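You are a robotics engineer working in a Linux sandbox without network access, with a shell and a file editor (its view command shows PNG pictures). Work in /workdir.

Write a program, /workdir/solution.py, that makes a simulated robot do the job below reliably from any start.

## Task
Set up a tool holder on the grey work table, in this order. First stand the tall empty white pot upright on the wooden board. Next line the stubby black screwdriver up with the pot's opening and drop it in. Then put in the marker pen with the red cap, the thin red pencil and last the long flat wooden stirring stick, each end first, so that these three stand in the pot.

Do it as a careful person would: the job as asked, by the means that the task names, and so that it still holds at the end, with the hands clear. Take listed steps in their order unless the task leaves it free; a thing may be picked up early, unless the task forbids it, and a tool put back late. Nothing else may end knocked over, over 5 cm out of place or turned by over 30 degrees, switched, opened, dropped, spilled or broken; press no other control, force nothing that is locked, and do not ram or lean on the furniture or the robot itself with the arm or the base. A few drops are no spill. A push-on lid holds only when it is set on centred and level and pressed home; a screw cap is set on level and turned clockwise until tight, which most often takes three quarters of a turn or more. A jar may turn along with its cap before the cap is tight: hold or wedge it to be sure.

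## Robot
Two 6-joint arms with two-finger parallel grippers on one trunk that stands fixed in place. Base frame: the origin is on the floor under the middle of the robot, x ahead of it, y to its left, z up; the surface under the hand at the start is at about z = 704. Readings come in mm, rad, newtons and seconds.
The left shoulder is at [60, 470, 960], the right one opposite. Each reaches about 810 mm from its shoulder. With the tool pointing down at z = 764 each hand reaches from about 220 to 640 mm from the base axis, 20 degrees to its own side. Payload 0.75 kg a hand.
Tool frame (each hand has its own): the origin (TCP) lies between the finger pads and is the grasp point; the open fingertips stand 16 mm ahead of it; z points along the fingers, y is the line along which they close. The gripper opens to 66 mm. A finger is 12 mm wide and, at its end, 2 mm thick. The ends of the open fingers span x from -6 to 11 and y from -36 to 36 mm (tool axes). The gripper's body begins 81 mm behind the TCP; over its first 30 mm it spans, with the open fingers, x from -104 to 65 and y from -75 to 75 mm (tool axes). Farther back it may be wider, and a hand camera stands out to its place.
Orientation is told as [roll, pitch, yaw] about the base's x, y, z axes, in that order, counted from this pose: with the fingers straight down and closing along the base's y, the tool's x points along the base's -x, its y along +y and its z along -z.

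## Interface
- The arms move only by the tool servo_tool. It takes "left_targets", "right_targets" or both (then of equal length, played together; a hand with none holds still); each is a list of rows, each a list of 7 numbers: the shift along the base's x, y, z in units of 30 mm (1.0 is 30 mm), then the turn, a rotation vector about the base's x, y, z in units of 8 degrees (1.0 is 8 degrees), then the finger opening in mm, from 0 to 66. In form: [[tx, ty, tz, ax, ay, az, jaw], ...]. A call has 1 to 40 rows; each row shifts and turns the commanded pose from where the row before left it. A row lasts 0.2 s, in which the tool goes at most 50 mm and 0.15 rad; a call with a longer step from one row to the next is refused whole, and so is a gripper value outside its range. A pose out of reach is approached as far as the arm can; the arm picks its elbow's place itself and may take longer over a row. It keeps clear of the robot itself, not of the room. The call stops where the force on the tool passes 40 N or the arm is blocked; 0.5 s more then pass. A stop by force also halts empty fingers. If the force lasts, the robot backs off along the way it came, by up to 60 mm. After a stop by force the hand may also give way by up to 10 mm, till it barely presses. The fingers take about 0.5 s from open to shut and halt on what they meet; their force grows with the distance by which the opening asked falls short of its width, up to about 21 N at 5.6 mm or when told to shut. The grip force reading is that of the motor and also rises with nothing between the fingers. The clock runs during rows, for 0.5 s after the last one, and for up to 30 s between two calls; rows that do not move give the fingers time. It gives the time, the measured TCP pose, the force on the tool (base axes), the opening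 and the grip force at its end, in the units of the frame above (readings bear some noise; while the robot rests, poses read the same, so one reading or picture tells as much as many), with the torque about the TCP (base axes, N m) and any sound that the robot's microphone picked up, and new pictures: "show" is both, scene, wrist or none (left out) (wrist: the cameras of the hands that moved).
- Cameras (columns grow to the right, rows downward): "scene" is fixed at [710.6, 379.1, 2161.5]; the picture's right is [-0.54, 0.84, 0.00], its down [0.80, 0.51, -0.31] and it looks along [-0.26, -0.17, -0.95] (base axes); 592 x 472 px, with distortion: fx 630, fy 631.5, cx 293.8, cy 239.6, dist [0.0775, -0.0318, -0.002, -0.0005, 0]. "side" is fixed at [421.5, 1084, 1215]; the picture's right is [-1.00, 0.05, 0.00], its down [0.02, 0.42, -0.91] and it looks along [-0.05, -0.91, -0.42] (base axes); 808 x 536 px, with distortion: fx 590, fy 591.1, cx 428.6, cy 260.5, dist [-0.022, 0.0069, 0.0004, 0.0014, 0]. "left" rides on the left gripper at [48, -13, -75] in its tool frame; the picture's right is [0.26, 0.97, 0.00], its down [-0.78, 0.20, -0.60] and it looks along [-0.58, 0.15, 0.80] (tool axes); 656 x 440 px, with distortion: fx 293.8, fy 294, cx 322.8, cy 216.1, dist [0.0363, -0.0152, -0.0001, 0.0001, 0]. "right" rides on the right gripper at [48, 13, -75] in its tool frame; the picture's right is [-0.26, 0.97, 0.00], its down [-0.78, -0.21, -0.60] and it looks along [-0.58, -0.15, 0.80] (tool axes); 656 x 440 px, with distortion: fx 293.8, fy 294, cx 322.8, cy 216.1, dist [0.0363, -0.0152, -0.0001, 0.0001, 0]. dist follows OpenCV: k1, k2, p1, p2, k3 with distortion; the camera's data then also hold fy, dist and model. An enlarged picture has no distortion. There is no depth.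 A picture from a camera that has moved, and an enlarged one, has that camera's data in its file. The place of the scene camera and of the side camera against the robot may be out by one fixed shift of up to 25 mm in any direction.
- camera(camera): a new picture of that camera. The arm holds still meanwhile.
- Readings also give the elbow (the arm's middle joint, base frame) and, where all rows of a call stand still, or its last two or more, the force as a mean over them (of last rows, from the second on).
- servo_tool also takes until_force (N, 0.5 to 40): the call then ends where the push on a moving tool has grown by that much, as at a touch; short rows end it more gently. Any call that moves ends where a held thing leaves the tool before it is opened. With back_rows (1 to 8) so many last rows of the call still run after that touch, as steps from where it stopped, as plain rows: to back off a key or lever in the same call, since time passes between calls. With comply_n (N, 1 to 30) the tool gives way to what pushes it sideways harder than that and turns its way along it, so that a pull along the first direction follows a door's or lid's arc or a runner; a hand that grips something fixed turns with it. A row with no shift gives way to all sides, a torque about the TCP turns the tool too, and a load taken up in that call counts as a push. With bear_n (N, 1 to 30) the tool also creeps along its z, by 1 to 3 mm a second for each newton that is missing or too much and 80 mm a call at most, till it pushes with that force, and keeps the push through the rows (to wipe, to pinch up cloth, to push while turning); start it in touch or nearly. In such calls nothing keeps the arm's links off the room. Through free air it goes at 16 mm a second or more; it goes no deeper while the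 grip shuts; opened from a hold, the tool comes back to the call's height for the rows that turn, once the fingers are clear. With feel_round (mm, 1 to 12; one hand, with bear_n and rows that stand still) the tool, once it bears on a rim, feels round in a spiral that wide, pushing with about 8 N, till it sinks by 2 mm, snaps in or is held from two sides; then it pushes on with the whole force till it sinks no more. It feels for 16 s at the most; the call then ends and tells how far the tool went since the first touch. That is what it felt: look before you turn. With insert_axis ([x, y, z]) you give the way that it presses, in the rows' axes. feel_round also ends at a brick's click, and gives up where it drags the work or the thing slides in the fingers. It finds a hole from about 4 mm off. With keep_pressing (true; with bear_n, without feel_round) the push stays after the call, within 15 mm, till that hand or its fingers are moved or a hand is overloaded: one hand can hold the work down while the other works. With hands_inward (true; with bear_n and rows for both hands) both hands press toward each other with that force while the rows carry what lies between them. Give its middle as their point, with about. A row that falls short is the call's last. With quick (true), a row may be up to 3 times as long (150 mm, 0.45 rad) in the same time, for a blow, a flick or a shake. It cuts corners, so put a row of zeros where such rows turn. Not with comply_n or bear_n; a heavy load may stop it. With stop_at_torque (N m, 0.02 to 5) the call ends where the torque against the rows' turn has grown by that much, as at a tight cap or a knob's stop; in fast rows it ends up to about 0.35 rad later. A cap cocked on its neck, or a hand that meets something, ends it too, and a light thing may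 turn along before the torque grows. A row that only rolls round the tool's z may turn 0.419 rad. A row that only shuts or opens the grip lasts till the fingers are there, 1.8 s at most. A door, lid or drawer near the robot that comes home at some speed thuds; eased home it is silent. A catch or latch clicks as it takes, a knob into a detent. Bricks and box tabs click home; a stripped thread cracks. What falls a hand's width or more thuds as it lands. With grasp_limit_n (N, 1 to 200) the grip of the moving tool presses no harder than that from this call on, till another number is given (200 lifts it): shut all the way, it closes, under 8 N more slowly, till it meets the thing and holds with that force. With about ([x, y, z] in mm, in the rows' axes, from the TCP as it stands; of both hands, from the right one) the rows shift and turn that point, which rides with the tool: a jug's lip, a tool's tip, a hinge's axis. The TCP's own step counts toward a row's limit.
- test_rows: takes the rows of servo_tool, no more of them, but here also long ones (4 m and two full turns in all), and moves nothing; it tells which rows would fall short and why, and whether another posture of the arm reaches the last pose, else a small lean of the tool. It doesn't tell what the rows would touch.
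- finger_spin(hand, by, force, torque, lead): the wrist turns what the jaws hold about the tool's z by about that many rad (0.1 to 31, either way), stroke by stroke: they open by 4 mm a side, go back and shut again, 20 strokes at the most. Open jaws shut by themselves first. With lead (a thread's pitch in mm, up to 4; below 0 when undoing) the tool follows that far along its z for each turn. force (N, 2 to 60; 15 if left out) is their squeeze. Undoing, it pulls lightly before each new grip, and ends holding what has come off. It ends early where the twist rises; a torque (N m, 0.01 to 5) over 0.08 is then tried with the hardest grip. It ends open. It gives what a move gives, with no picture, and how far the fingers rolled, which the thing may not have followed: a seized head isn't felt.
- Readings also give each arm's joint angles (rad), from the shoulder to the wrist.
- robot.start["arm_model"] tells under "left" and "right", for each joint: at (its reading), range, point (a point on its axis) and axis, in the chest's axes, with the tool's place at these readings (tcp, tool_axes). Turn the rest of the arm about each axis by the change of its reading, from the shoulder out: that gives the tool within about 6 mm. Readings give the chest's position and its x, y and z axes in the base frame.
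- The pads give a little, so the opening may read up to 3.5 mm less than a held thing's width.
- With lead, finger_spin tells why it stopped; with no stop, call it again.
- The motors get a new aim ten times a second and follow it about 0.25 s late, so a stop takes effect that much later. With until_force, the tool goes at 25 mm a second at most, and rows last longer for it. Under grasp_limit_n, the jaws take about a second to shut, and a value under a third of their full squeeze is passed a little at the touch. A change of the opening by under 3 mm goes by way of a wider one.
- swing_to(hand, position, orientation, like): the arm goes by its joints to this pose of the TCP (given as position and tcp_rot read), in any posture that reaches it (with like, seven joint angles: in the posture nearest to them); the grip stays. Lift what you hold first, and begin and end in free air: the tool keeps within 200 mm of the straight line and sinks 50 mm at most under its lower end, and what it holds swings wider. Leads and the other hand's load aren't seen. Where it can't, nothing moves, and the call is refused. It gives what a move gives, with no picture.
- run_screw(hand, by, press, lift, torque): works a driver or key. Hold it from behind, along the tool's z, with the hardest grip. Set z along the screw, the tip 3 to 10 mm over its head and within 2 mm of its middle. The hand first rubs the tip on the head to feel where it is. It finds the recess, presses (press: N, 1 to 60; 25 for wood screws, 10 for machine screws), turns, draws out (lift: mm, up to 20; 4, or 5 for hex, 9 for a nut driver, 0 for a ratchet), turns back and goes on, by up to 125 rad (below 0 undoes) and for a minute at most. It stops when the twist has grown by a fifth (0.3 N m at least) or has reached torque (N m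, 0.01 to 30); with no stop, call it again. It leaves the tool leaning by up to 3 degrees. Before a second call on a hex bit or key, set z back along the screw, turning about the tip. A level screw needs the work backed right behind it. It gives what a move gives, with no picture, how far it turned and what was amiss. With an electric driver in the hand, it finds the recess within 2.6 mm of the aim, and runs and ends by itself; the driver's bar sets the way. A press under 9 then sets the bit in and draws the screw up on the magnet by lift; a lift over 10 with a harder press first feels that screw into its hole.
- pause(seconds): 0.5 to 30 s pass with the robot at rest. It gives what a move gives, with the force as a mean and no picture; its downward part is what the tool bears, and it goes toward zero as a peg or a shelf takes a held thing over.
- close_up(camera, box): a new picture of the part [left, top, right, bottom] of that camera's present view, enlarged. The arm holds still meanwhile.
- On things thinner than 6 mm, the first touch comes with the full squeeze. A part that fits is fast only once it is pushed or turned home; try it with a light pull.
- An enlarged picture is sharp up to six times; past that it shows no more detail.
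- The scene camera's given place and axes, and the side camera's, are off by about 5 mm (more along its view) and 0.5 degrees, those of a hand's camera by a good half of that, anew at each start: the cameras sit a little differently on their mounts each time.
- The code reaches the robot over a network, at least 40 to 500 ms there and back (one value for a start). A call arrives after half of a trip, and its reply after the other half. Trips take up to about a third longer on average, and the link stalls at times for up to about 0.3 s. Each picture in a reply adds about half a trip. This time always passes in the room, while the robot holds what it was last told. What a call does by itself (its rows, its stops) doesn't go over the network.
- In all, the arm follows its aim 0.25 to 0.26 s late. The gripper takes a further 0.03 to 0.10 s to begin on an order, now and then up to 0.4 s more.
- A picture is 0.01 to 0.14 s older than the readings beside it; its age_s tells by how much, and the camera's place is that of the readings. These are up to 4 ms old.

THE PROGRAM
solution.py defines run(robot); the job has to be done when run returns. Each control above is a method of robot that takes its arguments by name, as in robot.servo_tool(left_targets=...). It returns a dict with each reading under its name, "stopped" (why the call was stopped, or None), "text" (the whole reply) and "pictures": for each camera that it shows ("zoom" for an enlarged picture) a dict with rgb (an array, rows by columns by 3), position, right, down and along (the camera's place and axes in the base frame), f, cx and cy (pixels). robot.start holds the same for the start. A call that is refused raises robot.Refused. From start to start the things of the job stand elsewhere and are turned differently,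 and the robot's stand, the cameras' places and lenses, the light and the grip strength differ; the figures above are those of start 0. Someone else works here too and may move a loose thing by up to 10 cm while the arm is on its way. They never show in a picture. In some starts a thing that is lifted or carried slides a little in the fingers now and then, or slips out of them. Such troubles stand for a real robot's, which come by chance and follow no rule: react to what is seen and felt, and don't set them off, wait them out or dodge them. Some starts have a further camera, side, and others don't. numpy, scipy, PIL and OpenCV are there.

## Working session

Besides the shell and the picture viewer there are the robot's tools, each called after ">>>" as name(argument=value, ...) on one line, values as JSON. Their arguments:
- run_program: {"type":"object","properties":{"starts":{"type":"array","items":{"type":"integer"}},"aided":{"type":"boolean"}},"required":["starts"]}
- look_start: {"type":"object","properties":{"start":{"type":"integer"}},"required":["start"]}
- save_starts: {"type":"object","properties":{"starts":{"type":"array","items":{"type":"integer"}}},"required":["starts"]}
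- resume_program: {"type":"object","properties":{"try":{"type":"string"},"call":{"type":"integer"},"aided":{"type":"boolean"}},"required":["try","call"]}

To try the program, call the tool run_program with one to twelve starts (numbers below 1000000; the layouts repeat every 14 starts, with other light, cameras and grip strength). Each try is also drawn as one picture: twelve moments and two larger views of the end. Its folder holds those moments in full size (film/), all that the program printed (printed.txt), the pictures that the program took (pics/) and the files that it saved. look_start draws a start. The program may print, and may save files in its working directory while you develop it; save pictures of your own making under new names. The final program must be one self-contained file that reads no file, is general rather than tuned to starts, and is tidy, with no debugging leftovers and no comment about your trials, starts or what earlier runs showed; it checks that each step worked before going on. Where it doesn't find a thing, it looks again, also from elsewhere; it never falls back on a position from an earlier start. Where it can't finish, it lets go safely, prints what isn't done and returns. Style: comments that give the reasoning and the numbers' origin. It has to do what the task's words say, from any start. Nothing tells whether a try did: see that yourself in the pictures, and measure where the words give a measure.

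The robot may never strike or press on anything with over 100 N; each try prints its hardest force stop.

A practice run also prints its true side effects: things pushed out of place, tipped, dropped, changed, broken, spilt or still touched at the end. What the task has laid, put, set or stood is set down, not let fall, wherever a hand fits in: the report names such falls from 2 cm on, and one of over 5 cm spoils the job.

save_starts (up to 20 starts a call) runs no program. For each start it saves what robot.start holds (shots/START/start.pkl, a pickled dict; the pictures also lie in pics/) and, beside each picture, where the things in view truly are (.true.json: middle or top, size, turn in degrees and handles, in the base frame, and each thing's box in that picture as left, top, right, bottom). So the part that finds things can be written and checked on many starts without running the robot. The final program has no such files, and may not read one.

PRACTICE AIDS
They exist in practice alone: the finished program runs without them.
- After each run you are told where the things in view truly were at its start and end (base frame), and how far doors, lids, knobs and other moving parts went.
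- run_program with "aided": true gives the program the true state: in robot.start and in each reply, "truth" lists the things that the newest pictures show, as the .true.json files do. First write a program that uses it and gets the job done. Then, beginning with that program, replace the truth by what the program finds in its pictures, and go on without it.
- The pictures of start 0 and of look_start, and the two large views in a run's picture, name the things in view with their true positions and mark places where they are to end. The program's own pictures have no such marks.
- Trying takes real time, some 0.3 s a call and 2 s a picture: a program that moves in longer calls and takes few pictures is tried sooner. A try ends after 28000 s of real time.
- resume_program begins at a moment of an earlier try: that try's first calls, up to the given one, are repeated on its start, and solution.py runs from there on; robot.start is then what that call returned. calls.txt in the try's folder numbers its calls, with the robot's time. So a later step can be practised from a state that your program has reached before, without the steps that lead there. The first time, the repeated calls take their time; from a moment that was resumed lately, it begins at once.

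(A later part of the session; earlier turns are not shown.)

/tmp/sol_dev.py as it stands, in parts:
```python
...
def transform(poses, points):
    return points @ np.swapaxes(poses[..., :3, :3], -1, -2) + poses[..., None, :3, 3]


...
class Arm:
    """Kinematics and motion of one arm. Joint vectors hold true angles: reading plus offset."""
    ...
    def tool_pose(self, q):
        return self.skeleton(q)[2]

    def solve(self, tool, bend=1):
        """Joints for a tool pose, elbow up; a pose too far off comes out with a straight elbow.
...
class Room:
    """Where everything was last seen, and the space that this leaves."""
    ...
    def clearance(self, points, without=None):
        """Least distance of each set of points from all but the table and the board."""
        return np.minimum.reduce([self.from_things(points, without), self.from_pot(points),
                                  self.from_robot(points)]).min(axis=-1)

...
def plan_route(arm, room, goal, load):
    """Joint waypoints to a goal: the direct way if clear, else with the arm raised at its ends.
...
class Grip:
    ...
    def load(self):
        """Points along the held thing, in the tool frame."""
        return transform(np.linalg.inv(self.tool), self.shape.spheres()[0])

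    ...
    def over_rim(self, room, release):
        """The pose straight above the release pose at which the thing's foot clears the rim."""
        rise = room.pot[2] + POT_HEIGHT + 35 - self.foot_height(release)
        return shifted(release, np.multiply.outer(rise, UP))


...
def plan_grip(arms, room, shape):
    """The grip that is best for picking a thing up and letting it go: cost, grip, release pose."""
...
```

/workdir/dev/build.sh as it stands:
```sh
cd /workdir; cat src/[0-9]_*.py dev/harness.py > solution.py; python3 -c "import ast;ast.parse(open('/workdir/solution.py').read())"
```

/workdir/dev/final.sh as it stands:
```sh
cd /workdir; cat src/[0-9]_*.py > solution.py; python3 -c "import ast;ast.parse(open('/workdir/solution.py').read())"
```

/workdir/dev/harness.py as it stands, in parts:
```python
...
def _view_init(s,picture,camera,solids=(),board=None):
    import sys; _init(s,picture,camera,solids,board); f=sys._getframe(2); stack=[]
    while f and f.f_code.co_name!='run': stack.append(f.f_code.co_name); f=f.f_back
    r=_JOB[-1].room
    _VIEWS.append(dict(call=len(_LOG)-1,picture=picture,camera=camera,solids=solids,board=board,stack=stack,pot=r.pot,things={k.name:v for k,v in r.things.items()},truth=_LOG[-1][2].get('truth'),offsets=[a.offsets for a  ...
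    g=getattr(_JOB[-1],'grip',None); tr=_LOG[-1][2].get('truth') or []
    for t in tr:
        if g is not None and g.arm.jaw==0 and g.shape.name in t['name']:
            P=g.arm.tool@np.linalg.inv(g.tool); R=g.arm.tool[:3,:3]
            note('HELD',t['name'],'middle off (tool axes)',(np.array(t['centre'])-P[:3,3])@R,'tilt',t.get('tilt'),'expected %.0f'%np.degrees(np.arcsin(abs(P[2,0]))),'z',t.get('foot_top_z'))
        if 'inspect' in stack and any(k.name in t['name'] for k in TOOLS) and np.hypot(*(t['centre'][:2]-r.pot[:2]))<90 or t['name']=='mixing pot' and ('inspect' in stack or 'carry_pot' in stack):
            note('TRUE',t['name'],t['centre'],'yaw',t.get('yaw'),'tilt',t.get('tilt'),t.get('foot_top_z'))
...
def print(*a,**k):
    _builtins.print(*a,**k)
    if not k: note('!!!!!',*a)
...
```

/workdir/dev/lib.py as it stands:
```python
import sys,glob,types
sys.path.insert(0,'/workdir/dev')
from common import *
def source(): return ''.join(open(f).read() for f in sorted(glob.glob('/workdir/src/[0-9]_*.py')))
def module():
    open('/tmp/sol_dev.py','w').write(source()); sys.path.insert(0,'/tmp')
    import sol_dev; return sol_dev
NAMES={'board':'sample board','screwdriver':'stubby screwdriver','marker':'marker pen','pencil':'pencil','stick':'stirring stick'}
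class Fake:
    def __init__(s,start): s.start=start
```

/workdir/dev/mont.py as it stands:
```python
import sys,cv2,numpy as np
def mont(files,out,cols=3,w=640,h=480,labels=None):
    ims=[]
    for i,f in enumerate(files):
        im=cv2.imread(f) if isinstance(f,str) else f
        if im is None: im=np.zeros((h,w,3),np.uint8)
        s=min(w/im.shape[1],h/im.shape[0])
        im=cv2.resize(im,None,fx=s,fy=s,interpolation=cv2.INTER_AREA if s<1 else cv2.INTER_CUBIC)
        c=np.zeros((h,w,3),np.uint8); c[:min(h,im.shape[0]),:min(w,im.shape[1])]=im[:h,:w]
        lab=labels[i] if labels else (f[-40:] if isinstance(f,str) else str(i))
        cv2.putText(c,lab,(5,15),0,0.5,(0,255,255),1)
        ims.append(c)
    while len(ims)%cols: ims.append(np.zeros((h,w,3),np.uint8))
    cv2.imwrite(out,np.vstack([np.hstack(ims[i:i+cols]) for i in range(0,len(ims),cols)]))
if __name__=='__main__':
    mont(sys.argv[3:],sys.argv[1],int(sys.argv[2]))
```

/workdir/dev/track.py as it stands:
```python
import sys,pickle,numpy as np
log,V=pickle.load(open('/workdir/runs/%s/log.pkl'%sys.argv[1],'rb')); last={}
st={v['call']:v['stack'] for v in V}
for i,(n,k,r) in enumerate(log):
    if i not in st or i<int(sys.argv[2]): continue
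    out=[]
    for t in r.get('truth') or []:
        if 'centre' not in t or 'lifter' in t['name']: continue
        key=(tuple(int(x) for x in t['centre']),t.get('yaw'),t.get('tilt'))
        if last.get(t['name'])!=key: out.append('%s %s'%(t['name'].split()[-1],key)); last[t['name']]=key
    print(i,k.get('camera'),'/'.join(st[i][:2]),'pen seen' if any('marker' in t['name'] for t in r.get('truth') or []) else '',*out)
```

View /tmp/m.png

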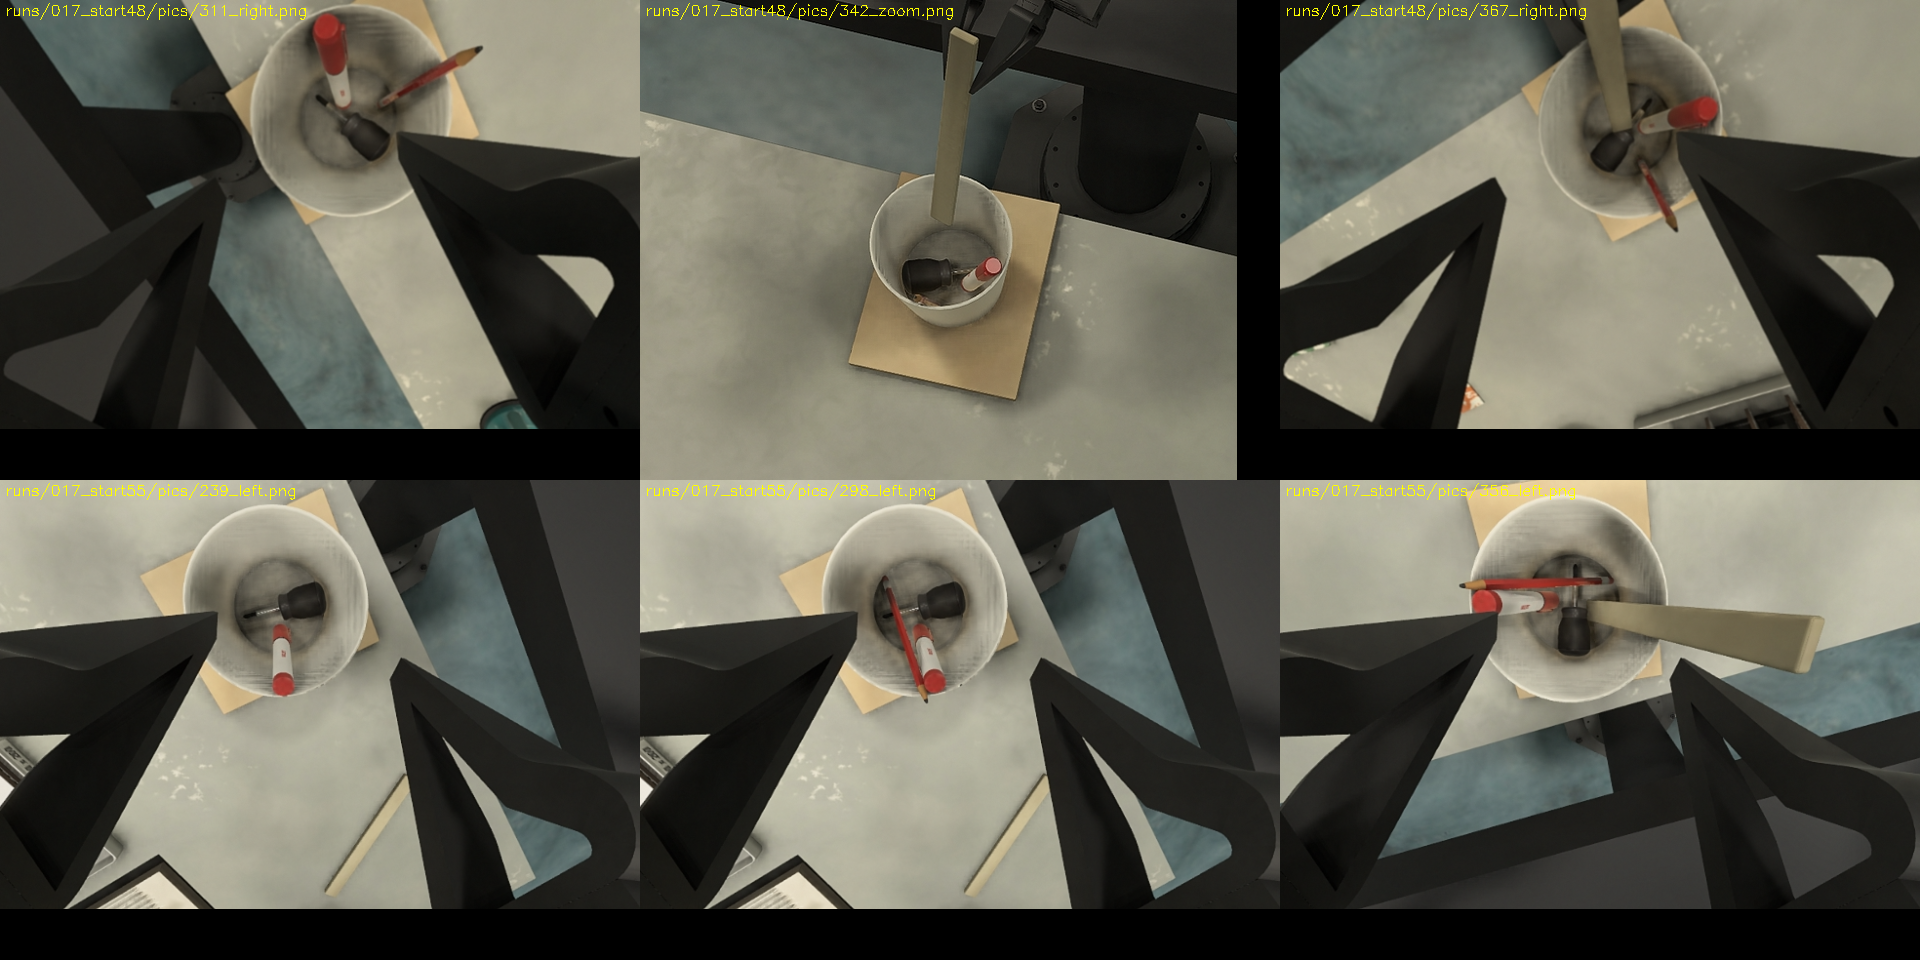

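```bash
cd /workdir; sh dev/build.sh; grep -h "^HELD" runs/01[56]_*/notes.txt | grep -v "expected [0-9] " | sed 's/middle off (tool axes)//' | sort -k2,2 | cut -c1-110 | grep -v screwdriver
```

```text
HELD marker pen  [ 0.16 -2.95  3.45] tilt 82 expected 82 z [719.0, 856.0]
HELD marker pen  [ 0.35 -3.55  4.02] tilt 81 expected 81 z [870.0, 1007.0]
HELD marker pen  [ 0.35 -3.55  4.02] tilt 81 expected 81 z [870.0, 1007.0]
HELD marker pen  [ 2.63  4.45 -1.1 ] tilt 79 expected 78 z [874.0, 1011.0]
HELD marker pen  [ 2.63  4.45 -1.1 ] tilt 79 expected 78 z [874.0, 1011.0]
HELD marker pen  [ 2.73  1.6  -2.45] tilt 98 expected 82 z [876.0, 1012.0]
HELD marker pen  [ 3.44  5.28 -1.16] tilt 80 expected 79 z [873.0, 1010.0]
HELD marker pen  [ 3.52  1.6  -1.84] tilt 98 expected 82 z [875.0, 1011.0]
HELD marker pen  [ 3.63  3.   -2.29] tilt 79 expected 77 z [719.0, 856.0]
HELD marker pen  [ 4.1   5.28 -0.4 ] tilt 80 expected 79 z [873.0, 1009.0]
HELD marker pen  [ 4.33  1.36 -2.13] tilt 98 expected 82 z [734.0, 871.0]
HELD marker pen  [-0.75  1.17 -0.8 ] tilt 77 expected 76 z [876.0, 1012.0]
HELD marker pen  [-0.75  1.17 -0.8 ] tilt 77 expected 76 z [876.0, 1012.0]
HELD marker pen  [-0.9   2.31 -0.65] tilt 77 expected 77 z [719.0, 856.0]
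HELD marker pen  [-1.04  4.28  2.81] tilt 82 expected 78 z [875.0, 1011.0]
HELD marker pen  [-1.04  4.28  2.81] tilt 82 expected 78 z [875.0, 1011.0]
HELD marker pen  [-1.36  2.28 -1.17] tilt 79 expected 79 z [879.0, 1015.0]
HELD marker pen  [-1.57 -1.17  2.94] tilt 76 expected 77 z [719.0, 855.0]
HELD marker pen  [-1.69  2.07  1.62] tilt 79 expected 79 z [874.0, 1010.0]
HELD marker pen  [-1.69  2.07  1.62] tilt 79 expected 79 z [874.0, 1010.0]
HELD marker pen  [-2.12  1.35  1.02] tilt 81 expected 82 z [720.0, 856.0]
HELD marker pen  [-2.22  1.66  0.66] tilt 82 expected 82 z [719.0, 856.0]
HELD marker pen  [-2.25 -2.59  4.1 ] tilt 77 expected 77 z [880.0, 1016.0]
HELD marker pen  [-2.41  1.46  2.23] tilt 79 expected 79 z [722.0, 859.0]
HELD marker pen  [-2.43  3.01  4.63] tilt 85 expected 77 z [719.0, 856.0]
HELD marker pen  [-2.78  3.46  0.08] tilt 82 expected 82 z [873.0, 1010.0]
HELD marker pen  [-2.78  3.46  0.08] tilt 82 expected 82 z [873.0, 1010.0]
HELD marker pen  [-2.88 -2.59  3.32] tilt 77 expected 77 z [881.0, 1016.0]
HELD marker pen  [-2.9   1.27  0.36] tilt 82 expected 82 z [873.0, 1009.0]
HELD marker pen  [-2.9   1.27  0.36] tilt 82 expected 82 z [873.0, 1009.0]
HELD marker pen  [-3.26 -5.9   4.86] tilt 80 expected 79 z [875.0, 1011.0]
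HELD marker pen  [-3.26 -5.9   4.86] tilt 80 expected 79 z [875.0, 1012.0]
HELD marker pen  [-3.75 -5.67  6.67] tilt 83 expected 80 z [719.0, 856.0]
HELD marker pen  [0.11 3.88 3.88] tilt 83 expected 79 z [876.0, 1012.0]
HELD marker pen  [0.27 2.83 0.42] tilt 80 expected 80 z [719.0, 856.0]
HELD marker pen  [0.3  2.53 1.69] tilt 80 expected 79 z [873.0, 1010.0]
HELD marker pen  [0.33 4.57 1.17] tilt 80 expected 79 z [877.0, 1013.0]
HELD marker pen  [0.34 2.1  0.55] tilt 80 expected 80 z [876.0, 1012.0]
HELD marker pen  [0.86 2.81 0.08] tilt 80 expected 80 z [876.0, 1013.0]
HELD marker pen  [1.71 5.47 0.45] tilt 83 expected 78 z [719.0, 856.0]
HELD marker pen  [1.78 5.48 2.53] tilt 79 expected 80 z [719.0, 856.0]
HELD marker pen  [10.18  4.28  8.09] tilt 79 expected 79 z [875.0, 1012.0]
HELD marker pen  [2.09 6.48 1.58] tilt 79 expected 79 z [871.0, 1008.0]
HELD marker pen  [2.09 6.48 1.58] tilt 79 expected 79 z [871.0, 1008.0]
HELD marker pen  [2.29 7.25 4.13] tilt 81 expected 77 z [871.0, 1008.0]
HELD marker pen  [2.29 7.25 4.13] tilt 81 expected 77 z [871.0, 1008.0]
HELD marker pen  [2.99 0.69 1.89] tilt 78 expected 80 z [876.0, 1013.0]
HELD marker pen  [2.99 0.69 1.89] tilt 78 expected 80 z [876.0, 1013.0]
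HELD marker pen  [3.31 1.16 2.5 ] tilt 78 expected 80 z [719.0, 856.0]
HELD marker pen  [4.07 6.19 9.12] tilt 82 expected 77 z [720.0, 856.0]
HELD marker pen  [8.56 5.43 8.95] tilt 79 expected 80 z [719.0, 856.0]
HELD marker pen  [9.62 4.28 8.92] tilt 79 expected 79 z [875.0, 1011.0]
HELD pencil  [ 0.23 -7.52 -1.27] tilt 81 expected 81 z [880.0, 1051.0]
HELD pencil  [ 0.46 -5.05 -3.27] tilt 87 expected 82 z [877.0, 1049.0]
HELD pencil  [ 0.46 -5.05 -3.27] tilt 87 expected 82 z [878.0, 1049.0]
HELD pencil  [ 0.79 -3.65 -2.71] tilt 82 expected 82 z [726.0, 898.0]
HELD pencil  [ 0.83 -7.26 -2.03] tilt 81 expected 81 z [879.0, 1051.0]
HELD pencil  [ 1.01 -4.25 -3.19] tilt 82 expected 82 z [719.0, 890.0]
HELD pencil  [ 1.82 -3.5  -3.29] tilt 81 expected 82 z [877.0, 1049.0]
HELD pencil  [ 1.82 -3.5  -3.29] tilt 81 expected 82 z [877.0, 1049.0]
HELD pencil  [ 1.98  2.2  -0.03] tilt 80 expected 81 z [878.0, 1049.0]
HELD pencil  [ 2.17  3.81 -0.37] tilt 94 expected 79 z [723.0, 893.0]
HELD pencil  [ 2.26 -0.09  1.56] tilt 80 expected 80 z [719.0, 890.0]
HELD pencil  [ 2.3   3.06 -0.42] tilt 80 expected 81 z [878.0, 1049.0]
HELD pencil  [ 3.14  4.16 -0.51] tilt 94 expected 79 z [875.0, 1045.0]
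HELD pencil  [ 3.14  4.16 -0.51] tilt 94 expected 79 z [875.0, 1045.0]
HELD pencil  [ 3.31 -1.96  0.83] tilt 99 expected 79 z [871.0, 1043.0]
HELD pencil  [ 3.31 -1.96  0.83] tilt 99 expected 79 z [871.0, 1043.0]
HELD pencil  [ 4.25  1.39 -3.03] tilt 79 expected 81 z [720.0, 890.0]
HELD pencil  [ 4.54 -1.08  1.64] tilt 97 expected 82 z [872.0, 1044.0]
HELD pencil  [ 4.54 -1.08  1.64] tilt 97 expected 82 z [872.0, 1044.0]
HELD pencil  [ 4.64 -0.63  2.45] tilt 98 expected 82 z [720.0, 891.0]
HELD pencil  [ 4.81  0.09 -0.01] tilt 100 expected 79 z [871.0, 1041.0]
HELD pencil  [ 4.81  0.09 -0.01] tilt 100 expected 79 z [871.0, 1041.0]
HELD pencil  [ 4.92 -0.05 -3.12] tilt 86 expected 79 z [721.0, 892.0]
HELD pencil  [ 5.09 -0.76 -2.9 ] tilt 85 expected 79 z [873.0, 1044.0]
HELD pencil  [ 5.09 -0.76 -2.9 ] tilt 85 expected 79 z [873.0, 1044.0]
HELD pencil  [ 5.26 -1.42 -0.18] tilt 99 expected 79 z [721.0, 892.0]
HELD pencil  [ 5.94  0.19 -0.18] tilt 101 expected 79 z [720.0, 890.0]
HELD pencil  [ 7.91  0.02 -0.19] tilt 80 expected 80 z [719.0, 890.0]
HELD pencil  [-0.03 -4.53 -1.67] tilt 83 expected 81 z [878.0, 1049.0]
HELD pencil  [-0.18 -3.57 -1.46] tilt 83 expected 81 z [878.0, 1049.0]
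HELD pencil  [-0.55 -5.99 -2.56] tilt 87 expected 81 z [728.0, 899.0]
HELD pencil  [-0.94  0.9   1.73] tilt 79 expected 78 z [877.0, 1048.0]
HELD pencil  [-0.94  0.9   1.73] tilt 79 expected 78 z [877.0, 1048.0]
HELD pencil  [-1.2  -9.25 -1.54] tilt 83 expected 80 z [719.0, 891.0]
HELD pencil  [-3.4   1.17  3.04] tilt 81 expected 78 z [719.0, 891.0]
HELD pencil  [-4.87  5.86  5.91] tilt 79 expected 80 z [720.0, 890.0]
HELD pencil  [-5.67  6.02  6.47] tilt 81 expected 81 z [877.0, 1048.0]
HELD pencil  [-5.67  6.02  6.47] tilt 81 expected 81 z [877.0, 1048.0]
HELD pencil  [-5.75  5.72  4.93] tilt 80 expected 80 z [879.0, 1050.0]
HELD pencil  [-5.75  5.72  4.93] tilt 80 expected 80 z [879.0, 1050.0]
HELD pencil  [-6.18  4.76  5.75] tilt 81 expected 80 z [719.0, 891.0]
HELD pencil  [2.08 1.58 1.7 ] tilt 80 expected 80 z [873.0, 1044.0]
HELD pencil  [2.08 1.58 1.7 ] tilt 80 expected 80 z [873.0, 1044.0]
HELD pencil  [5.68 0.83 0.75] tilt 81 expected 80 z [869.0, 1040.0]
HELD pencil  [5.68 0.83 0.75] tilt 81 expected 80 z [870.0, 1041.0]
HELD pencil  [7.18 2.41 0.21] tilt 87 expected 83 z [871.0, 1042.0]
HELD pencil  [7.18 2.41 0.21] tilt 87 expected 83 z [871.0, 1042.0]
HELD pencil  [7.67 0.52 0.62] tilt 88 expected 83 z [720.0, 891.0]
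HELD stirring stick  [ 0.2  -8.62  1.25] tilt 83 expected 82 z [720.0, 960.0]
HELD stirring stick  [ 0.37  1.41 -1.19] tilt 98 expected 82 z [877.0, 1116.0]
HELD stirring stick  [ 0.37  1.41 -1.19] tilt 98 expected 82 z [877.0, 1116.0]
HELD stirring stick  [ 0.66  4.54 -3.44] tilt 80 expected 80 z [877.0, 1115.0]
HELD stirring stick  [ 0.79  0.78 -1.24] tilt 98 expected 82 z [720.0, 959.0]
HELD stirring stick  [ 0.95 -0.64  2.77] tilt 86 expected 82 z [720.0, 960.0]
HELD stirring stick  [ 1.39  4.54 -5.71] tilt 80 expected 80 z [720.0, 958.0]
HELD stirring stick  [ 1.58  4.56 -3.06] tilt 80 expected 80 z [876.0, 1114.0]
HELD stirring stick  [ 1.76 -2.    4.91] tilt 81 expected 81 z [873.0, 1111.0]
HELD stirring stick  [ 1.76 -2.    4.91] tilt 81 expected 81 z [873.0, 1111.0]
HELD stirring stick  [ 2.16 -0.08  3.96] tilt 81 expected 80 z [873.0, 1112.0]
HELD stirring stick  [ 2.16 -0.08  3.96] tilt 81 expected 80 z [874.0, 1112.0]
HELD stirring stick  [ 2.65 -1.52 -0.4 ] tilt 81 expected 81 z [877.0, 1116.0]
HELD stirring stick  [ 2.65 -1.52 -0.4 ] tilt 81 expected 81 z [877.0, 1116.0]
HELD stirring stick  [ 2.82 -2.99  4.26] tilt 81 expected 82 z [720.0, 958.0]
HELD stirring stick  [ 4.1   0.21 -1.94] tilt 99 expected 81 z [874.0, 1112.0]
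HELD stirring stick  [ 4.16 -0.76 -2.19] tilt 99 expected 81 z [874.0, 1112.0]
HELD stirring stick  [ 4.78 10.3   4.17] tilt 81 expected 82 z [873.0, 1111.0]
HELD stirring stick  [ 4.84  2.36 -2.54] tilt 80 expected 80 z [720.0, 958.0]
HELD stirring stick  [ 4.93 11.27  3.97] tilt 81 expected 82 z [873.0, 1111.0]
HELD stirring stick  [ 5.32  1.53 -1.51] tilt 100 expected 81 z [720.0, 958.0]
HELD stirring stick  [ 5.34  0.9  -3.82] tilt 79 expected 80 z [873.0, 1111.0]
HELD stirring stick  [ 5.34  0.9  -3.82] tilt 79 expected 80 z [873.0, 1111.0]
HELD stirring stick  [ 5.4  -1.69  0.78] tilt 82 expected 82 z [720.0, 959.0]
HELD stirring stick  [ 9.01  1.42 -0.95] tilt 81 expected 81 z [720.0, 958.0]
HELD stirring stick  [ 9.27  1.5  -0.8 ] tilt 80 expected 80 z [868.0, 1106.0]
HELD stirring stick  [ 9.27  1.5  -0.8 ] tilt 80 expected 80 z [868.0, 1107.0]
HELD stirring stick  [-0.16 -9.65  1.3 ] tilt 83 expected 82 z [876.0, 1116.0]
HELD stirring stick  [-0.16 -9.65  1.3 ] tilt 83 expected 82 z [876.0, 1116.0]
HELD stirring stick  [-0.44 12.52 -1.59] tilt 82 expected 82 z [720.0, 959.0]
HELD stirring stick  [-0.67 -1.05 -2.59] tilt 99 expected 81 z [720.0, 958.0]
HELD stirring stick  [-0.94 -2.47 -4.26] tilt 99 expected 82 z [878.0, 1117.0]
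HELD stirring stick  [-0.94 -2.47 -4.26] tilt 99 expected 82 z [879.0, 1117.0]
HELD stirring stick  [-1.43 11.61 -1.24] tilt 82 expected 82 z [879.0, 1118.0]
HELD stirring stick  [-1.43 11.61 -1.24] tilt 82 expected 82 z [880.0, 1119.0]
HELD stirring stick  [-2.96 -1.28  0.13] tilt 99 expected 82 z [720.0, 958.0]
HELD stirring stick  [-3.28 -2.2   0.36] tilt 99 expected 82 z [880.0, 1119.0]
HELD stirring stick  [-3.28 -2.2   0.36] tilt 99 expected 82 z [880.0, 1119.0]
HELD stirring stick  [1.73 1.41 1.35] tilt 86 expected 82 z [873.0, 1113.0]
HELD stirring stick  [1.73 1.41 1.35] tilt 86 expected 82 z [873.0, 1113.0]
HELD stirring stick  [2.07 0.07 3.75] tilt 81 expected 80 z [720.0, 958.0]
HELD stirring stick  [2.94 2.72 0.41] tilt 81 expected 81 z [870.0, 1109.0]
HELD stirring stick  [2.94 2.72 0.41] tilt 81 expected 81 z [870.0, 1109.0]
HELD stirring stick  [3.05 2.34 1.46] tilt 82 expected 82 z [720.0, 959.0]
HELD stirring stick  [3.81 0.12 6.24] tilt 99 expected 81 z [720.0, 958.0]
HELD stirring stick  [4.1  1.28 6.04] tilt 98 expected 82 z [874.0, 1113.0]
HELD stirring stick  [4.1  1.28 6.04] tilt 98 expected 82 z [874.0, 1113.0]
HELD stirring stick  [6.53 9.26 3.  ] tilt 81 expected 82 z [720.0, 958.0]
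```

>>> run_program(starts=[48,55], aided=true)

```text
start 48: the program ran to its end; ended at 575 s after 460 calls; force stops 0; side effects: none; picture: runs/018_start48/film.png
truly, at the start (base frame, mm): mixing pot middle [486.0, 91.0, 769.0], turned 78.0 degrees; sample board middle [407.0, -137.0, 710.0], turned 2.0 degrees; stubby screwdriver middle [476.0, -505.0, 720.0], turned -134.0 degrees; marker pen middle [555.0, -293.0, 713.0], turned 162.0 degrees; pencil middle [361.0, -325.0, 708.0], turned -144.0 degrees; stirring stick middle [482.0, 283.0, 708.0], turned 10.0 degrees
truly, at the end (base frame, mm): mixing pot middle [404.0, -134.0, 781.0], turned 109.0 degrees; sample board middle [407.0, -137.0, 710.0], turned 2.0 degrees; stubby screwdriver middle [410.0, -135.0, 734.0], turned 149.0 degrees; marker pen middle [404.0, -138.0, 769.0], turned -96.0 degrees; pencil middle [352.0, -129.0, 805.0], turned 174.0 degrees; stirring stick middle [436.0, -89.0, 839.0], turned -109.0 degrees; lifter lever middle [408.0, -650.0, 766.0], turned to 48.0 degrees (shut 48.0, open 0.0); suction lifter middle [430.0, -650.0, 760.0], turned -90.0 degrees
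truly, parts that move: lifter lever turns from 48 (shut) to 0 (open) degrees: 48 at the start, 48 to 48 on the way, 48 at the end
Setback while putting in the screwdriver: stopped (right hand): the held thing left the tool; the commanded pose is now the measured one
Setback while putting in the pencil: the pot is not where it was

start 55: the program ran to its end; ended at 403 s after 306 calls; force stops 0; side effects: none; picture: runs/018_start55/film.png
truly, at the start (base frame, mm): mixing pot middle [375.0, 244.0, 769.0], turned -174.0 degrees; sample board middle [400.0, 47.0, 710.0], turned 173.0 degrees; stubby screwdriver middle [352.0, -345.0, 720.0], turned -113.0 degrees; marker pen middle [355.0, -146.0, 713.0], turned -47.0 degrees; pencil middle [343.0, -235.0, 708.0], turned -8.0 degrees; stirring stick middle [458.0, 413.0, 708.0], turned 29.0 degrees
truly, at the end (base frame, mm): mixing pot middle [392.0, 55.0, 781.0], turned -170.0 degrees; sample board middle [400.0, 47.0, 710.0], turned 173.0 degrees; stubby screwdriver middle [390.0, 63.0, 738.0], turned -35.0 degrees; marker pen middle [424.0, 75.0, 787.0], turned -153.0 degrees; pencil middle [392.0, 4.0, 804.0], turned -84.0 degrees; stirring stick middle [336.0, 42.0, 838.0], turned 15.0 degrees; lifter lever middle [358.0, -600.0, 766.0], turned to 48.0 degrees (shut 48.0, open 0.0); suction lifter middle [380.0, -600.0, 760.0], turned -90.0 degrees
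truly, parts that move: lifter lever turns from 48 (shut) to 0 (open) degrees: 48 at the start, 48 to 48 on the way, 48 at the end
```

```bash
cd /workdir; sh dev/final.sh; python3 dev/track.py 018_start48 0 | cut -c1-220; grep -n "PLAN\|^insert\|!!!!\|REGRIP\|=====" runs/018_start48/notes.txt | cut -c1-170
```

```text
6 scene take_overview/calibrate pen seen pot ((486, 91, 769), 78.0, 0) board ((407, -137, 710), 2.0, 0) screwdriver ((476, -505, 720), -134.0, 0) pen ((555, -293, 713), 162.0, 0) pencil ((361, -325, 708), -144.0, 0) stic
10 left sight_board/calibrate pen seen
13 left sight_board/calibrate pen seen
16 left sight_board/calibrate pen seen pot ((419, 98, 769), 77.0, 0)
19 left sight_board/calibrate pen seen
22 left sight_board/calibrate pen seen
25 left sight_board/calibrate pen seen
32 right sight_board/calibrate pen seen
35 right sight_board/calibrate pen seen
39 right sight_board/calibrate pen seen
43 right sight_board/calibrate pen seen
46 right sight_board/calibrate pen seen
49 right sight_board/calibrate pen seen
52 scene take_overview/calibrate pen seen
53 scene calibrate/g pen seen
54 scene take_overview/survey pen seen
58 left look_at/stand_pot pen seen
66 right pinch_pot/stand_pot pen seen
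80 scene carry_pot/stand_pot pen seen pot ((405, -143, 811), 77.0, 1)
92 right look_at/stand_pot pen seen pot ((409, -139, 781), 77.0, 0)
96 scene take_overview/survey pen seen
99 right look_at/locate pen seen spreader ((650, -658, 739), -86.0, 0) float ((430, -820, 739), -98.0, 0) spacer ((810, -550, 706), -10.0, 0) spacer ((816, -464, 710), -45.0, 0) spacer ((816, -437, 710), -45.0, 0) pot ((
103 right pick_up/g pen seen spacer ((810, -550, 706), -10.0, 0) spacer ((816, -464, 710), -45.0, 0) spacer ((816, -437, 710), -45.0, 0) spacer ((843, -464, 710), -45.0, 0) spacer ((843, -437, 710), -45.0, 0)
123 scene take_overview/survey pen seen screwdriver ((474, -430, 718), 89.0, 78)
127 right look_at/inspect pen seen
129 right look_at/inspect pen seen
133 right look_at/locate pen seen spacer ((816, -437, 710), -45.0, 0) spacer ((816, -464, 710), -45.0, 0) spacer ((810, -550, 706), -10.0, 0) spacer ((843, -437, 710), -45.0, 0) spacer ((843, -464, 710), -45.0, 0) spacer
138 right pick_up/g pen seen spacer ((816, -464, 710), -45.0, 0) spacer ((816, -437, 710), -45.0, 0) spacer ((810, -550, 706), -10.0, 0) spacer ((843, -464, 710), -45.0, 0) spacer ((843, -437, 710), -45.0, 0)
155 scene recheck_pot/lower_into_pot pen seen screwdriver ((403, -133, 920), 144.0, 78)
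173 right look_at/inspect pen seen pot ((412, -148, 781), 77.0, 0) screwdriver ((407, -155, 733), 112.0, 114)
177 scene take_overview/survey pen seen
181 right look_at/locate pen seen spacer ((816, -437, 710), -45.0, 0) spacer ((816, -464, 710), -45.0, 0) spacer ((843, -437, 710), -45.0, 0) spacer ((843, -464, 710), -45.0, 0) spacer ((810, -550, 706), -10.0, 0) tile (
184 right pick_up/g pen seen spacer ((816, -437, 710), -45.0, 0) spacer ((816, -464, 710), -45.0, 0) spacer ((843, -437, 710), -45.0, 0) spacer ((843, -464, 710), -45.0, 0) spacer ((810, -550, 706), -10.0, 0) tile ((925,
213 scene take_overview/survey pen seen pen ((557, -290, 713), -118.0, 0)
217 right look_at/locate pen seen spacer ((816, -437, 710), -45.0, 0) spacer ((816, -464, 710), -45.0, 0) spacer ((843, -437, 710), -45.0, 0) spacer ((843, -464, 710), -45.0, 0) spacer ((810, -550, 706), -10.0, 0) tile (
221 right pick_up/g pen seen spacer ((816, -437, 710), -45.0, 0) spacer ((816, -464, 710), -45.0, 0) spacer ((843, -437, 710), -45.0, 0) spacer ((843, -464, 710), -45.0, 0) spacer ((810, -550, 706), -10.0, 0)
239 scene recheck_pot/lower_into_pot pen seen pen ((445, -140, 942), 19.0, 78)
263 right look_at/inspect pen seen pen ((450, -139, 787), 20.0, 75)
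267 scene take_overview/survey pen seen
270 right look_at/locate pen seen
274 right pick_up/g pen seen
291 scene recheck_pot/lower_into_pot pen seen pot ((387, -95, 781), 102.0, 0) screwdriver ((386, -103, 733), 137.0, 114) pen ((384, -97, 770), -107.0, 115) pencil ((425, -81, 955), -46.0, 94)
310 scene take_overview/survey pen seen pencil ((362, -325, 708), -143.0, 0)
311 scene take_overview/survey pen seen
315 right look_at/stand_pot pen seen
320 right pinch_pot/stand_pot pen seen
335 scene carry_pot/stand_pot pen seen pot ((400, -137, 789), 109.0, 4) screwdriver ((404, -140, 742), 149.0, 74) pen ((401, -141, 777), -94.0, 119)
345 right look_at/stand_pot pen seen pot ((402, -134, 781), 110.0, 0) screwdriver ((408, -134, 734), 149.0, 78) pen ((403, -137, 769), -96.0, 117)
346 right look_at/inspect pen seen
348 right look_at/inspect pen seen
352 right look_at/locate pen seen
356 right pick_up/g pen seen
376 scene recheck_pot/lower_into_pot pen seen pencil ((354, -129, 960), 176.0, 87)
395 right look_at/inspect pen seen pencil ((350, -129, 805), 175.0, 86)
399 scene take_overview/survey pen seen
403 left look_at/locate pen seen sponge ((680, 525, 727), None, None)
408 left pick_up/g pen seen
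427 scene recheck_pot/lower_into_pot pen seen stick ((436, -92, 990), -133.0, 97)
455 right look_at/inspect pen seen pot ((404, -134, 781), 109.0, 0) screwdriver ((410, -135, 734), 149.0, 78) pen ((404, -138, 769), -96.0, 117) pencil ((352, -129, 805), 174.0, 86) stick ((436, -89, 839), -109.0, 99)
457 right look_at/inspect pen seen
1:===== calibrate
70:===== stand_pot
124:===== screwdriver
141:PLAN screwdriver right cost 1.07 end 1 slant 35 lean -0 goal [ 402.05 -131.73  825.33] [-0.09  0.33 -0.94]
161:!!!!! Setback while putting in the screwdriver: stopped (right hand): the held thing left the tool; the commanded pose is now the measured one
165:===== screwdriver
195:PLAN screwdriver right cost 1.36 end 1 slant -35 lean -0 goal [ 403.05 -130.73  825.33] [-0.09  0.33 -0.94]
233:insert -2.7030410137159606
246:===== marker
263:PLAN marker right cost 5.47 end -1 slant -31 lean -0 goal [ 424.65 -120.16  787.78] [0.11 0.2  0.97]
264:REGRIP? 1.5762056190637208 [ 549.31 -295.02  713.  ] [-0.5  -0.87  0.  ]
311:PLAN marker right cost 1.33 end -1 slant 38 lean 0 goal [ 443.02 -139.62  788.01] [0.18 0.05 0.98]
352:insert 1.202772998382443
370:===== pencil
385:PLAN pencil right cost 2.23 end -1 slant -30 lean -0 goal [ 420.69 -100.65  805.61] [0.04 0.15 0.99]
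429:!!!!! Setback while putting in the pencil: the pot is not where it was
430:===== pencil
439:===== stand_pot
511:PLAN pencil right cost 1.72 end -1 slant -30 lean -0 goal [ 349.98 -134.    811.61] [-0.15  0.    0.99]
551:insert -1.101528605389376
569:===== stick
584:PLAN stick left cost 2.83 end 1 slant 22 lean -0 goal [434.95 -94.01 839.34] [-0.07 -0.12 -0.99]
585:REGRIP? 2.2315141068202125 [478.67 283.36 708.  ] [0.77 0.64 0.  ]
629:insert 4.676969761890405
```

```bash
cd /workdir; sed -n 385,432p runs/018_start48/notes.txt | cut -c1-175 | sed 's/  */ /g'; ls runs/018_start48/pics | grep png | sed -n 30,45p | tr '\n' ' '
```

```text
PLAN pencil right cost 2.23 end -1 slant -30 lean -0 goal [ 420.69 -100.65 805.61] [0.04 0.15 0.99]
 #271 swing_to r 0 t326.5 [ 356. -396. 767.] [ 0.27 0.29 2.37 -0.11 0.38 0.35] F [13. 3. -9.] P-8.6 w 66.0 
 #272 swing_to r 0 t328.2 [ 299. -359. 767.] [ 0.3 0.23 2.77 -0.47 -0.39 0.12] F [ 10. 2. -14.] P-8.3 w 66.0 
 #273 servo_tool r 1 t329.1 [ 300. -357. 774.] [ 0.31 0.21 2.78 -0.47 -0.41 0.12] F [ 12. 1. -12.] P-6.8 w 66.0 
 #274 camera {'camera': 'right'}
low look pencil 0.9551596455276012 [-9.51 -1.33 0. ]
 #275 servo_tool r 3 t330.6 [ 298. -357. 748.] [ 0.29 0.38 2.77 -0.38 -0.56 -0.04] F [-6. -1. 12.] P6.5 w 34.0 
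 #276 servo_tool r 1 t331.4 [ 301. -357. 741.] [ 0.28 0.41 2.75 -0.39 -0.58 -0.04] F [-7. 0. 12.] P6.2 w 34.0 
 #277 servo_tool r 2 t332.5 [ 300. -358. 734.] [ 0.28 0.45 2.75 -0.37 -0.6 -0.05] F [-5. -3. 12.] P6.3 w 34.0 
 #278 servo_tool r 1 t333.3 [ 301. -358. 729.] [ 0.28 0.48 2.74 -0.36 -0.62 -0.07] F [-5. -4. 12.] P6.5 w 34.0 
 #279 servo_tool r 1 t334.2 [ 301. -357. 726.] [ 0.28 0.5 2.74 -0.35 -0.63 -0.07] F [-5. -3. 12.] P6.6 w 34.0 
 #280 servo_tool r 1 t335.0 [ 301. -357. 724.] [ 0.28 0.51 2.74 -0.35 -0.65 -0.08] F [-8. -4. 21.] P11.6 w 33.5 
 #281 servo_tool r 1 t335.9 [ 301. -357. 724.] [ 0.28 0.51 2.74 -0.35 -0.66 -0.09] F [-9. -4. 35.] P20.0 w 33.0 
 #282 servo_tool r 2 t336.9 [ 301. -357. 728.] [ 0.28 0.48 2.74 -0.37 -0.62 -0.06] F [ 2. 1. -18.] P-10.9 w 33.9 
touch 5.970848088924981
 #283 servo_tool r 2 t338.2 [ 300. -358. 729.] [ 0.28 0.48 2.74 -0.38 -0.61 -0.06] F [-1. 0. -9.] P-5.9 w 5.6 
 #284 servo_tool r 6 t340.0 [ 304. -356. 775.] [ 0.28 0.21 2.77 -0.53 -0.41 0.14] F [ 8. 2. -15.] P-9.3 w 5.6 
 #285 swing_to r 0 t341.2 [ 329. -349. 822.] [ 0.29 0.04 2.77 -0.54 -0.4 0.14] F [ 6. 2. -12.] P-7.0 w 5.6 
 #286 swing_to r 0 t342.7 [ 393. -238. 909.] [ 0.39 0.04 2.44 -1.12 -0.5 -0.32] F [-12. -3. 3.] P3.8 w 5.7 
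 #287 swing_to r 0 t344.5 [ 402. -151. 994.] [ 0.5 0.04 2.1 -1.7 -0.62 -0.8 ] F [-13. -7. -0.] P4.2 w 5.7 
 #288 swing_to r 0 t346.2 [ 404. -107. 1065.] [ 0.61 0.05 1.76 -2.29 -0.74 -1.25] F [-10. -7. -7.] P0.5 w 5.7 
 #289 swing_to r 0 t347.2 [ 409. -102. 1021.] [ 0.61 0.14 1.76 -2.28 -0.74 -1.26] F [-10. -8. -2.] P3.4 w 5.7 
 #290 servo_tool r 1 t348.0 [ 412. -100. 1024.] [ 0.61 0.15 1.74 -2.28 -0.74 -1.26] F [-13. -9. -4.] P3.3 w 5.7 
 #291 close_up {'camera': 'scene', 'box': [128, 128, 355, 354]}
HELD pencil middle off (tool axes) [ 6.61 -1.56 21.33] tilt 94 expected 81 z [869.0, 1042.0]
hover pot 0.19045632 [ 412. -159. 716.]
hover pot 0.96043617 [384. -95. 716.]
 #292 swing_to r 0 t349.7 [ 388. -117. 1142.] [ 0.61 -0.09 1.74 -2.29 -0.74 -1.26] F [12. 8. 3.] P-6.5 w 5.7 
 #293 swing_to r 0 t350.9 [ 331. -156. 1266.] [ 0.61 -0.38 1.74 -2.29 -0.74 -1.26] F [8. 9. 8.] P-6.1 w 5.7 
 #294 swing_to r 0 t352.4 [ 380. -160. 1114.] [ 0.51 -0.21 2.08 -1.72 -0.63 -0.8 ] F [2. 1. 7.] P3.6 w 5.6 
 #295 swing_to r 0 t354.3 [ 398. -234. 950.] [ 0.4 -0.06 2.43 -1.13 -0.5 -0.33] F [1. 2. 7.] P4.0 w 5.6 
 #296 swing_to r 0 t355.8 [ 319. -352. 803.] [ 0.29 0.1 2.77 -0.55 -0.39 0.14] F [4. 4. 9.] P5.3 w 5.6 
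 #297 swing_to r 0 t356.8 [ 302. -357. 775.] [ 0.28 0.2 2.77 -0.55 -0.4 0.14] F [-0. 3. 5.] P3.3 w 5.6 
 #298 servo_tool r 3 t358.0 [ 294. -359. 740.] [ 0.29 0.41 2.77 -0.39 -0.55 -0.03] F [-5. -3. 12.] P6.9 w 5.6 
 #299 servo_tool r 1 t358.8 [ 299. -357. 740.] [ 0.28 0.41 2.76 -0.39 -0.57 -0.03] F [-6. -2. 12.] P6.8 w 5.6 
 #300 servo_tool r 2 t359.9 [ 302. -358. 734.] [ 0.28 0.46 2.75 -0.36 -0.6 -0.06] F [-5. -2. 13.] P7.1 w 5.6 
 #301 servo_tool r 1 t360.7 [ 301. -358. 729.] [ 0.28 0.48 2.74 -0.35 -0.62 -0.07] F [-5. -3. 13.] P7.1 w 5.6 
 #302 servo_tool r 1 t361.8 [ 302. -357. 728.] [ 0.28 0.49 2.74 -0.36 -0.65 -0.08] F [-11. -6. 18.] P8.7 w 5.6 
 #303 servo_tool r 2 t362.8 [ 303. -357. 728.] [ 0.28 0.5 2.74 -0.36 -0.65 -0.07] F [-13. -6. 25.] P12.8 w 5.6 
 #304 servo_tool r 1 t363.7 [ 301. -357. 728.] [ 0.28 0.48 2.74 -0.38 -0.61 -0.04] F [-0. 0. -9.] P-6.0 w 5.6 
lay_down 5.788072036826975
 #305 servo_tool r 4 t365.1 [ 299. -357. 727.] [ 0.29 0.48 2.74 -0.37 -0.6 -0.05] F [-1. -0. -9.] P-6.1 w 17.4 
 #306 servo_tool r 8 t367.6 [ 297. -357. 815.] [ 0.29 -0.04 2.77 -1.28 -0.22 0.91] F [ 6. -1. -6.] P-4.5 w 17.4 
 #307 servo_tool r 2 t369.0 [ 297. -357. 816.] [ 0.29 -0.04 2.77 -1.29 -0.22 0.92] F [ 7. 0. -6.] P-4.8 w 65.7 
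!!!!! Setback while putting in the pencil: the pot is not where it was
===== pencil
STATE 6 pencil call 307
 #308 swing_to r 0 t370.9 [ 390. -545. 949.] [ 0.01 -0.24 2.35 -0.67 0.67 0.47] F [ -0. -1. -13.] P-9.5 w 65.7 
153_right.png 157_right.png 163_right.png 182_zoom.png 202_right.png 206_scene.png 210_right.png 214_right.png 245_scene.png 249_right.png 253_right.png 273_zoom.png 298_right.png 303_scene.png 306_right.png 310_right.png 
```

```bash
cd /workdir; cat > /tmp/t.py <<'EOF'
import sys; sys.path.insert(0,'/workdir/dev')
from lib import *; import pickle
S=module()
log,V=pickle.load(open('runs/018_start48/log.pkl','rb')); st=pickle.load(open('runs/018_start48/states.pkl','rb'))[5]
d,T=load(6); d=dict(d,**{k:v for k,v in log[0][2].items() if k!='pictures'})
arms=[S.Arm(Fake(d),h) for h in('left','right')]; room=S.Room(arms)
for a,(o,c,m) in zip(arms,st['arms']): a.offsets,a.camera_error,a.camera_mount=o,c,m
by={t.name:t for t in S.TOOLS}
v=[v for v in V if v['call']==274][0]
room.board=st['board']; room.pot=v['pot']; room.things={by[k]:x for k,x in v['things'].items()}
print(st['key'],room.pot,np.degrees(arms[1].offsets))
c,g,rel=S.plan_grip(arms,room,S.PENCIL); print(c); del room.things[S.PENCIL]
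a=g.arm; a.jaw=0
a.reading=log[284][2]
goal=a.solve(g.over_rim(room,rel),g.bend)
route=S.plan_route(a,room,goal,g.load); print(route)
def show(qs):
    for q in qs:
        P=S.transform(a.tool_pose(q),g.load); print(q,a.tool_pose(q)[:3,3],P[0],P[-1],'%.0f'%room.clearance(P))
print('commanded'); show(np.linspace(route[1],route[2],13))
print('read'); Q=[np.delete(log[i][2]['right_joint angles'],2)+a.offsets for i in range(285,290)]
for x,y in zip(Q,Q[1:]): show(np.linspace(x,y,5)[:-1])
EOF
python3 /tmp/t.py
```

```text
pencil [ 408. -148.  716.] [-0.91 -0.33  0.33  1.81  1.37  0.84]
2.2309581838838817
[[ 0.27  0.21  2.78 -0.5  -0.39  0.15]
 [ 0.27  0.01  2.78 -0.5  -0.39  0.15]
 [ 0.59  0.04  1.75 -2.25 -0.72 -1.25]
 [ 0.59  0.14  1.75 -2.25 -0.72 -1.25]]
commanded
[ 0.27  0.01  2.78 -0.5  -0.39  0.15] [ 333.76 -357.28  828.58] [ 451.82 -270.48  844.23] [ 322.76 -366.63  812.69] 62
[ 0.3   0.01  2.69 -0.65 -0.41  0.03] [ 358.8  -328.47  850.38] [ 448.13 -213.81  874.64] [ 353.18 -341.21  834.03] 29
[ 0.32  0.01  2.6  -0.79 -0.44 -0.08] [ 378.54 -299.43  873.54] [ 433.24 -165.05  899.37] [ 379.   -314.18  857.94] 37
[ 0.35  0.01  2.52 -0.94 -0.47 -0.2 ] [ 393.23 -270.9   897.35] [ 411.16 -125.95  917.01] [ 399.85 -286.15  883.77] 50
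[ 0.38  0.02  2.43 -1.08 -0.5  -0.31] [ 403.34 -243.56  921.17] [386.23 -97.31 927.11] [ 415.55 -257.84  910.78] 68
[ 0.4   0.02  2.35 -1.23 -0.52 -0.43] [ 409.53 -217.97  944.45] [362.68 -78.98 930.22] [ 426.21 -229.96  938.21] 84
[ 0.43  0.02  2.26 -1.38 -0.55 -0.55] [ 412.58 -194.58  966.82] [344.22 -70.   927.78] [ 432.18 -203.23  965.34] 86
[ 0.46  0.02  2.17 -1.52 -0.58 -0.66] [ 413.37 -173.69  988.05] [333.7  -68.8  921.96] [ 434.05 -178.3   991.51] 85
[ 0.49  0.03  2.09 -1.67 -0.61 -0.78] [ 412.78 -155.47 1008.11] [332.88 -73.38 915.41] [ 432.66 -155.71 1016.22] 78
[ 0.51  0.03  2.   -1.81 -0.64 -0.9 ] [ 411.67 -139.97 1027.16] [342.33 -81.63 910.94] [ 428.98 -135.87 1039.18] 69
[ 0.54  0.03  1.92 -1.96 -0.66 -1.01] [ 410.78 -127.12 1045.48] [361.46 -91.54 911.25] [ 424.06 -119.07 1060.31] 64
[ 0.57  0.04  1.83 -2.11 -0.69 -1.13] [ 410.72 -116.81 1063.55] [ 388.68 -101.36  918.66] [ 418.94 -105.44 1079.79] 73
[ 0.59  0.04  1.75 -2.25 -0.72 -1.25] [ 411.9  -108.88 1081.9 ] [ 421.63 -109.83  934.86] [ 414.57  -94.97 1098.03] 91
read
[ 0.27  0.03  2.78 -0.51 -0.38  0.16] [ 329.23 -358.1   820.34] [ 447.37 -270.73  831.46] [ 317.79 -367.67  804.89] 63
[ 0.3   0.03  2.69 -0.65 -0.4   0.04] [ 353.57 -330.23  840.7 ] [ 443.55 -215.2   860.36] [ 347.43 -343.21  824.73] 16
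[ 0.32  0.03  2.61 -0.8  -0.43 -0.08] [ 373.01 -302.17  862.49] [ 428.93 -167.53  883.98] [ 372.9  -317.2   847.15] 24
[ 0.35  0.03  2.53 -0.94 -0.45 -0.19] [ 387.78 -274.61  885.06] [ 407.38 -129.42  900.94] [ 393.81 -290.2   871.59] 38
[ 0.38  0.03  2.45 -1.09 -0.48 -0.31] [ 398.3  -248.16  907.84] [ 383.07 -101.61  910.81] [ 409.97 -262.84  897.38] 54
[ 0.4   0.03  2.36 -1.23 -0.51 -0.43] [ 405.73 -222.25  931.49] [360.1  -83.04 915.49] [ 422.07 -234.58  925.03] 69
[ 0.43  0.03  2.28 -1.38 -0.54 -0.55] [ 409.77 -198.46  954.38] [341.86 -73.89 914.52] [ 429.22 -207.37  952.58] 73
[ 0.46  0.04  2.19 -1.52 -0.57 -0.66] [ 411.26 -177.13  976.24] [331.29 -72.57 909.98] [ 431.97 -181.9   979.33] 74
[ 0.49  0.04  2.11 -1.66 -0.6  -0.78] [ 411.11 -158.47  996.95] [330.25 -77.08 904.46] [ 431.13 -158.76 1004.7 ] 69
[ 0.51  0.04  2.02 -1.81 -0.63 -0.9 ] [ 410.49 -142.66 1016.12] [339.43 -85.34 900.44] [ 428.06 -138.55 1027.75] 59
[ 0.54  0.04  1.93 -1.96 -0.66 -1.01] [ 410.   -129.61 1034.47] [358.24 -95.38 900.81] [ 423.63 -121.48 1048.92] 54
[ 0.56  0.04  1.85 -2.11 -0.69 -1.13] [ 410.3  -119.2  1052.46] [ 385.24 -105.47  907.89] [ 418.95 -107.68 1068.37] 63
[ 0.59  0.05  1.76 -2.25 -0.72 -1.24] [ 411.86 -111.27 1070.64] [ 418.18 -114.29  923.44] [ 415.    -97.15 1086.51] 82
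[ 0.59  0.07  1.76 -2.25 -0.72 -1.24] [ 413.65 -109.72 1059.47] [ 417.45 -114.63  912.23] [ 417.04  -95.39 1075.1 ] 72
[ 0.59  0.09  1.76 -2.25 -0.72 -1.25] [ 415.23 -108.3  1048.25] [ 416.5  -115.11  901.04] [ 418.86  -93.78 1063.63] 63
[ 0.59  0.11  1.76 -2.25 -0.72 -1.25] [ 416.6  -107.03 1036.98] [ 415.35 -115.73  889.87] [ 420.46  -92.3  1052.11] 54
```

```bash
cd /workdir; ls runs/018_start48/pics | grep png | sed -n 44,50p | tr '\n' ' '; python3 dev/mont.py /tmp/m.png 3 runs/018_start48/pics/{298_right,303_scene}.png $(ls runs/018_start48/pics/3[12]*_zoom.png | head -1)
```

```text
306_right.png 310_right.png 328_zoom.png 348_scene.png 349_scene.png 353_right.png 358_right.png 
```

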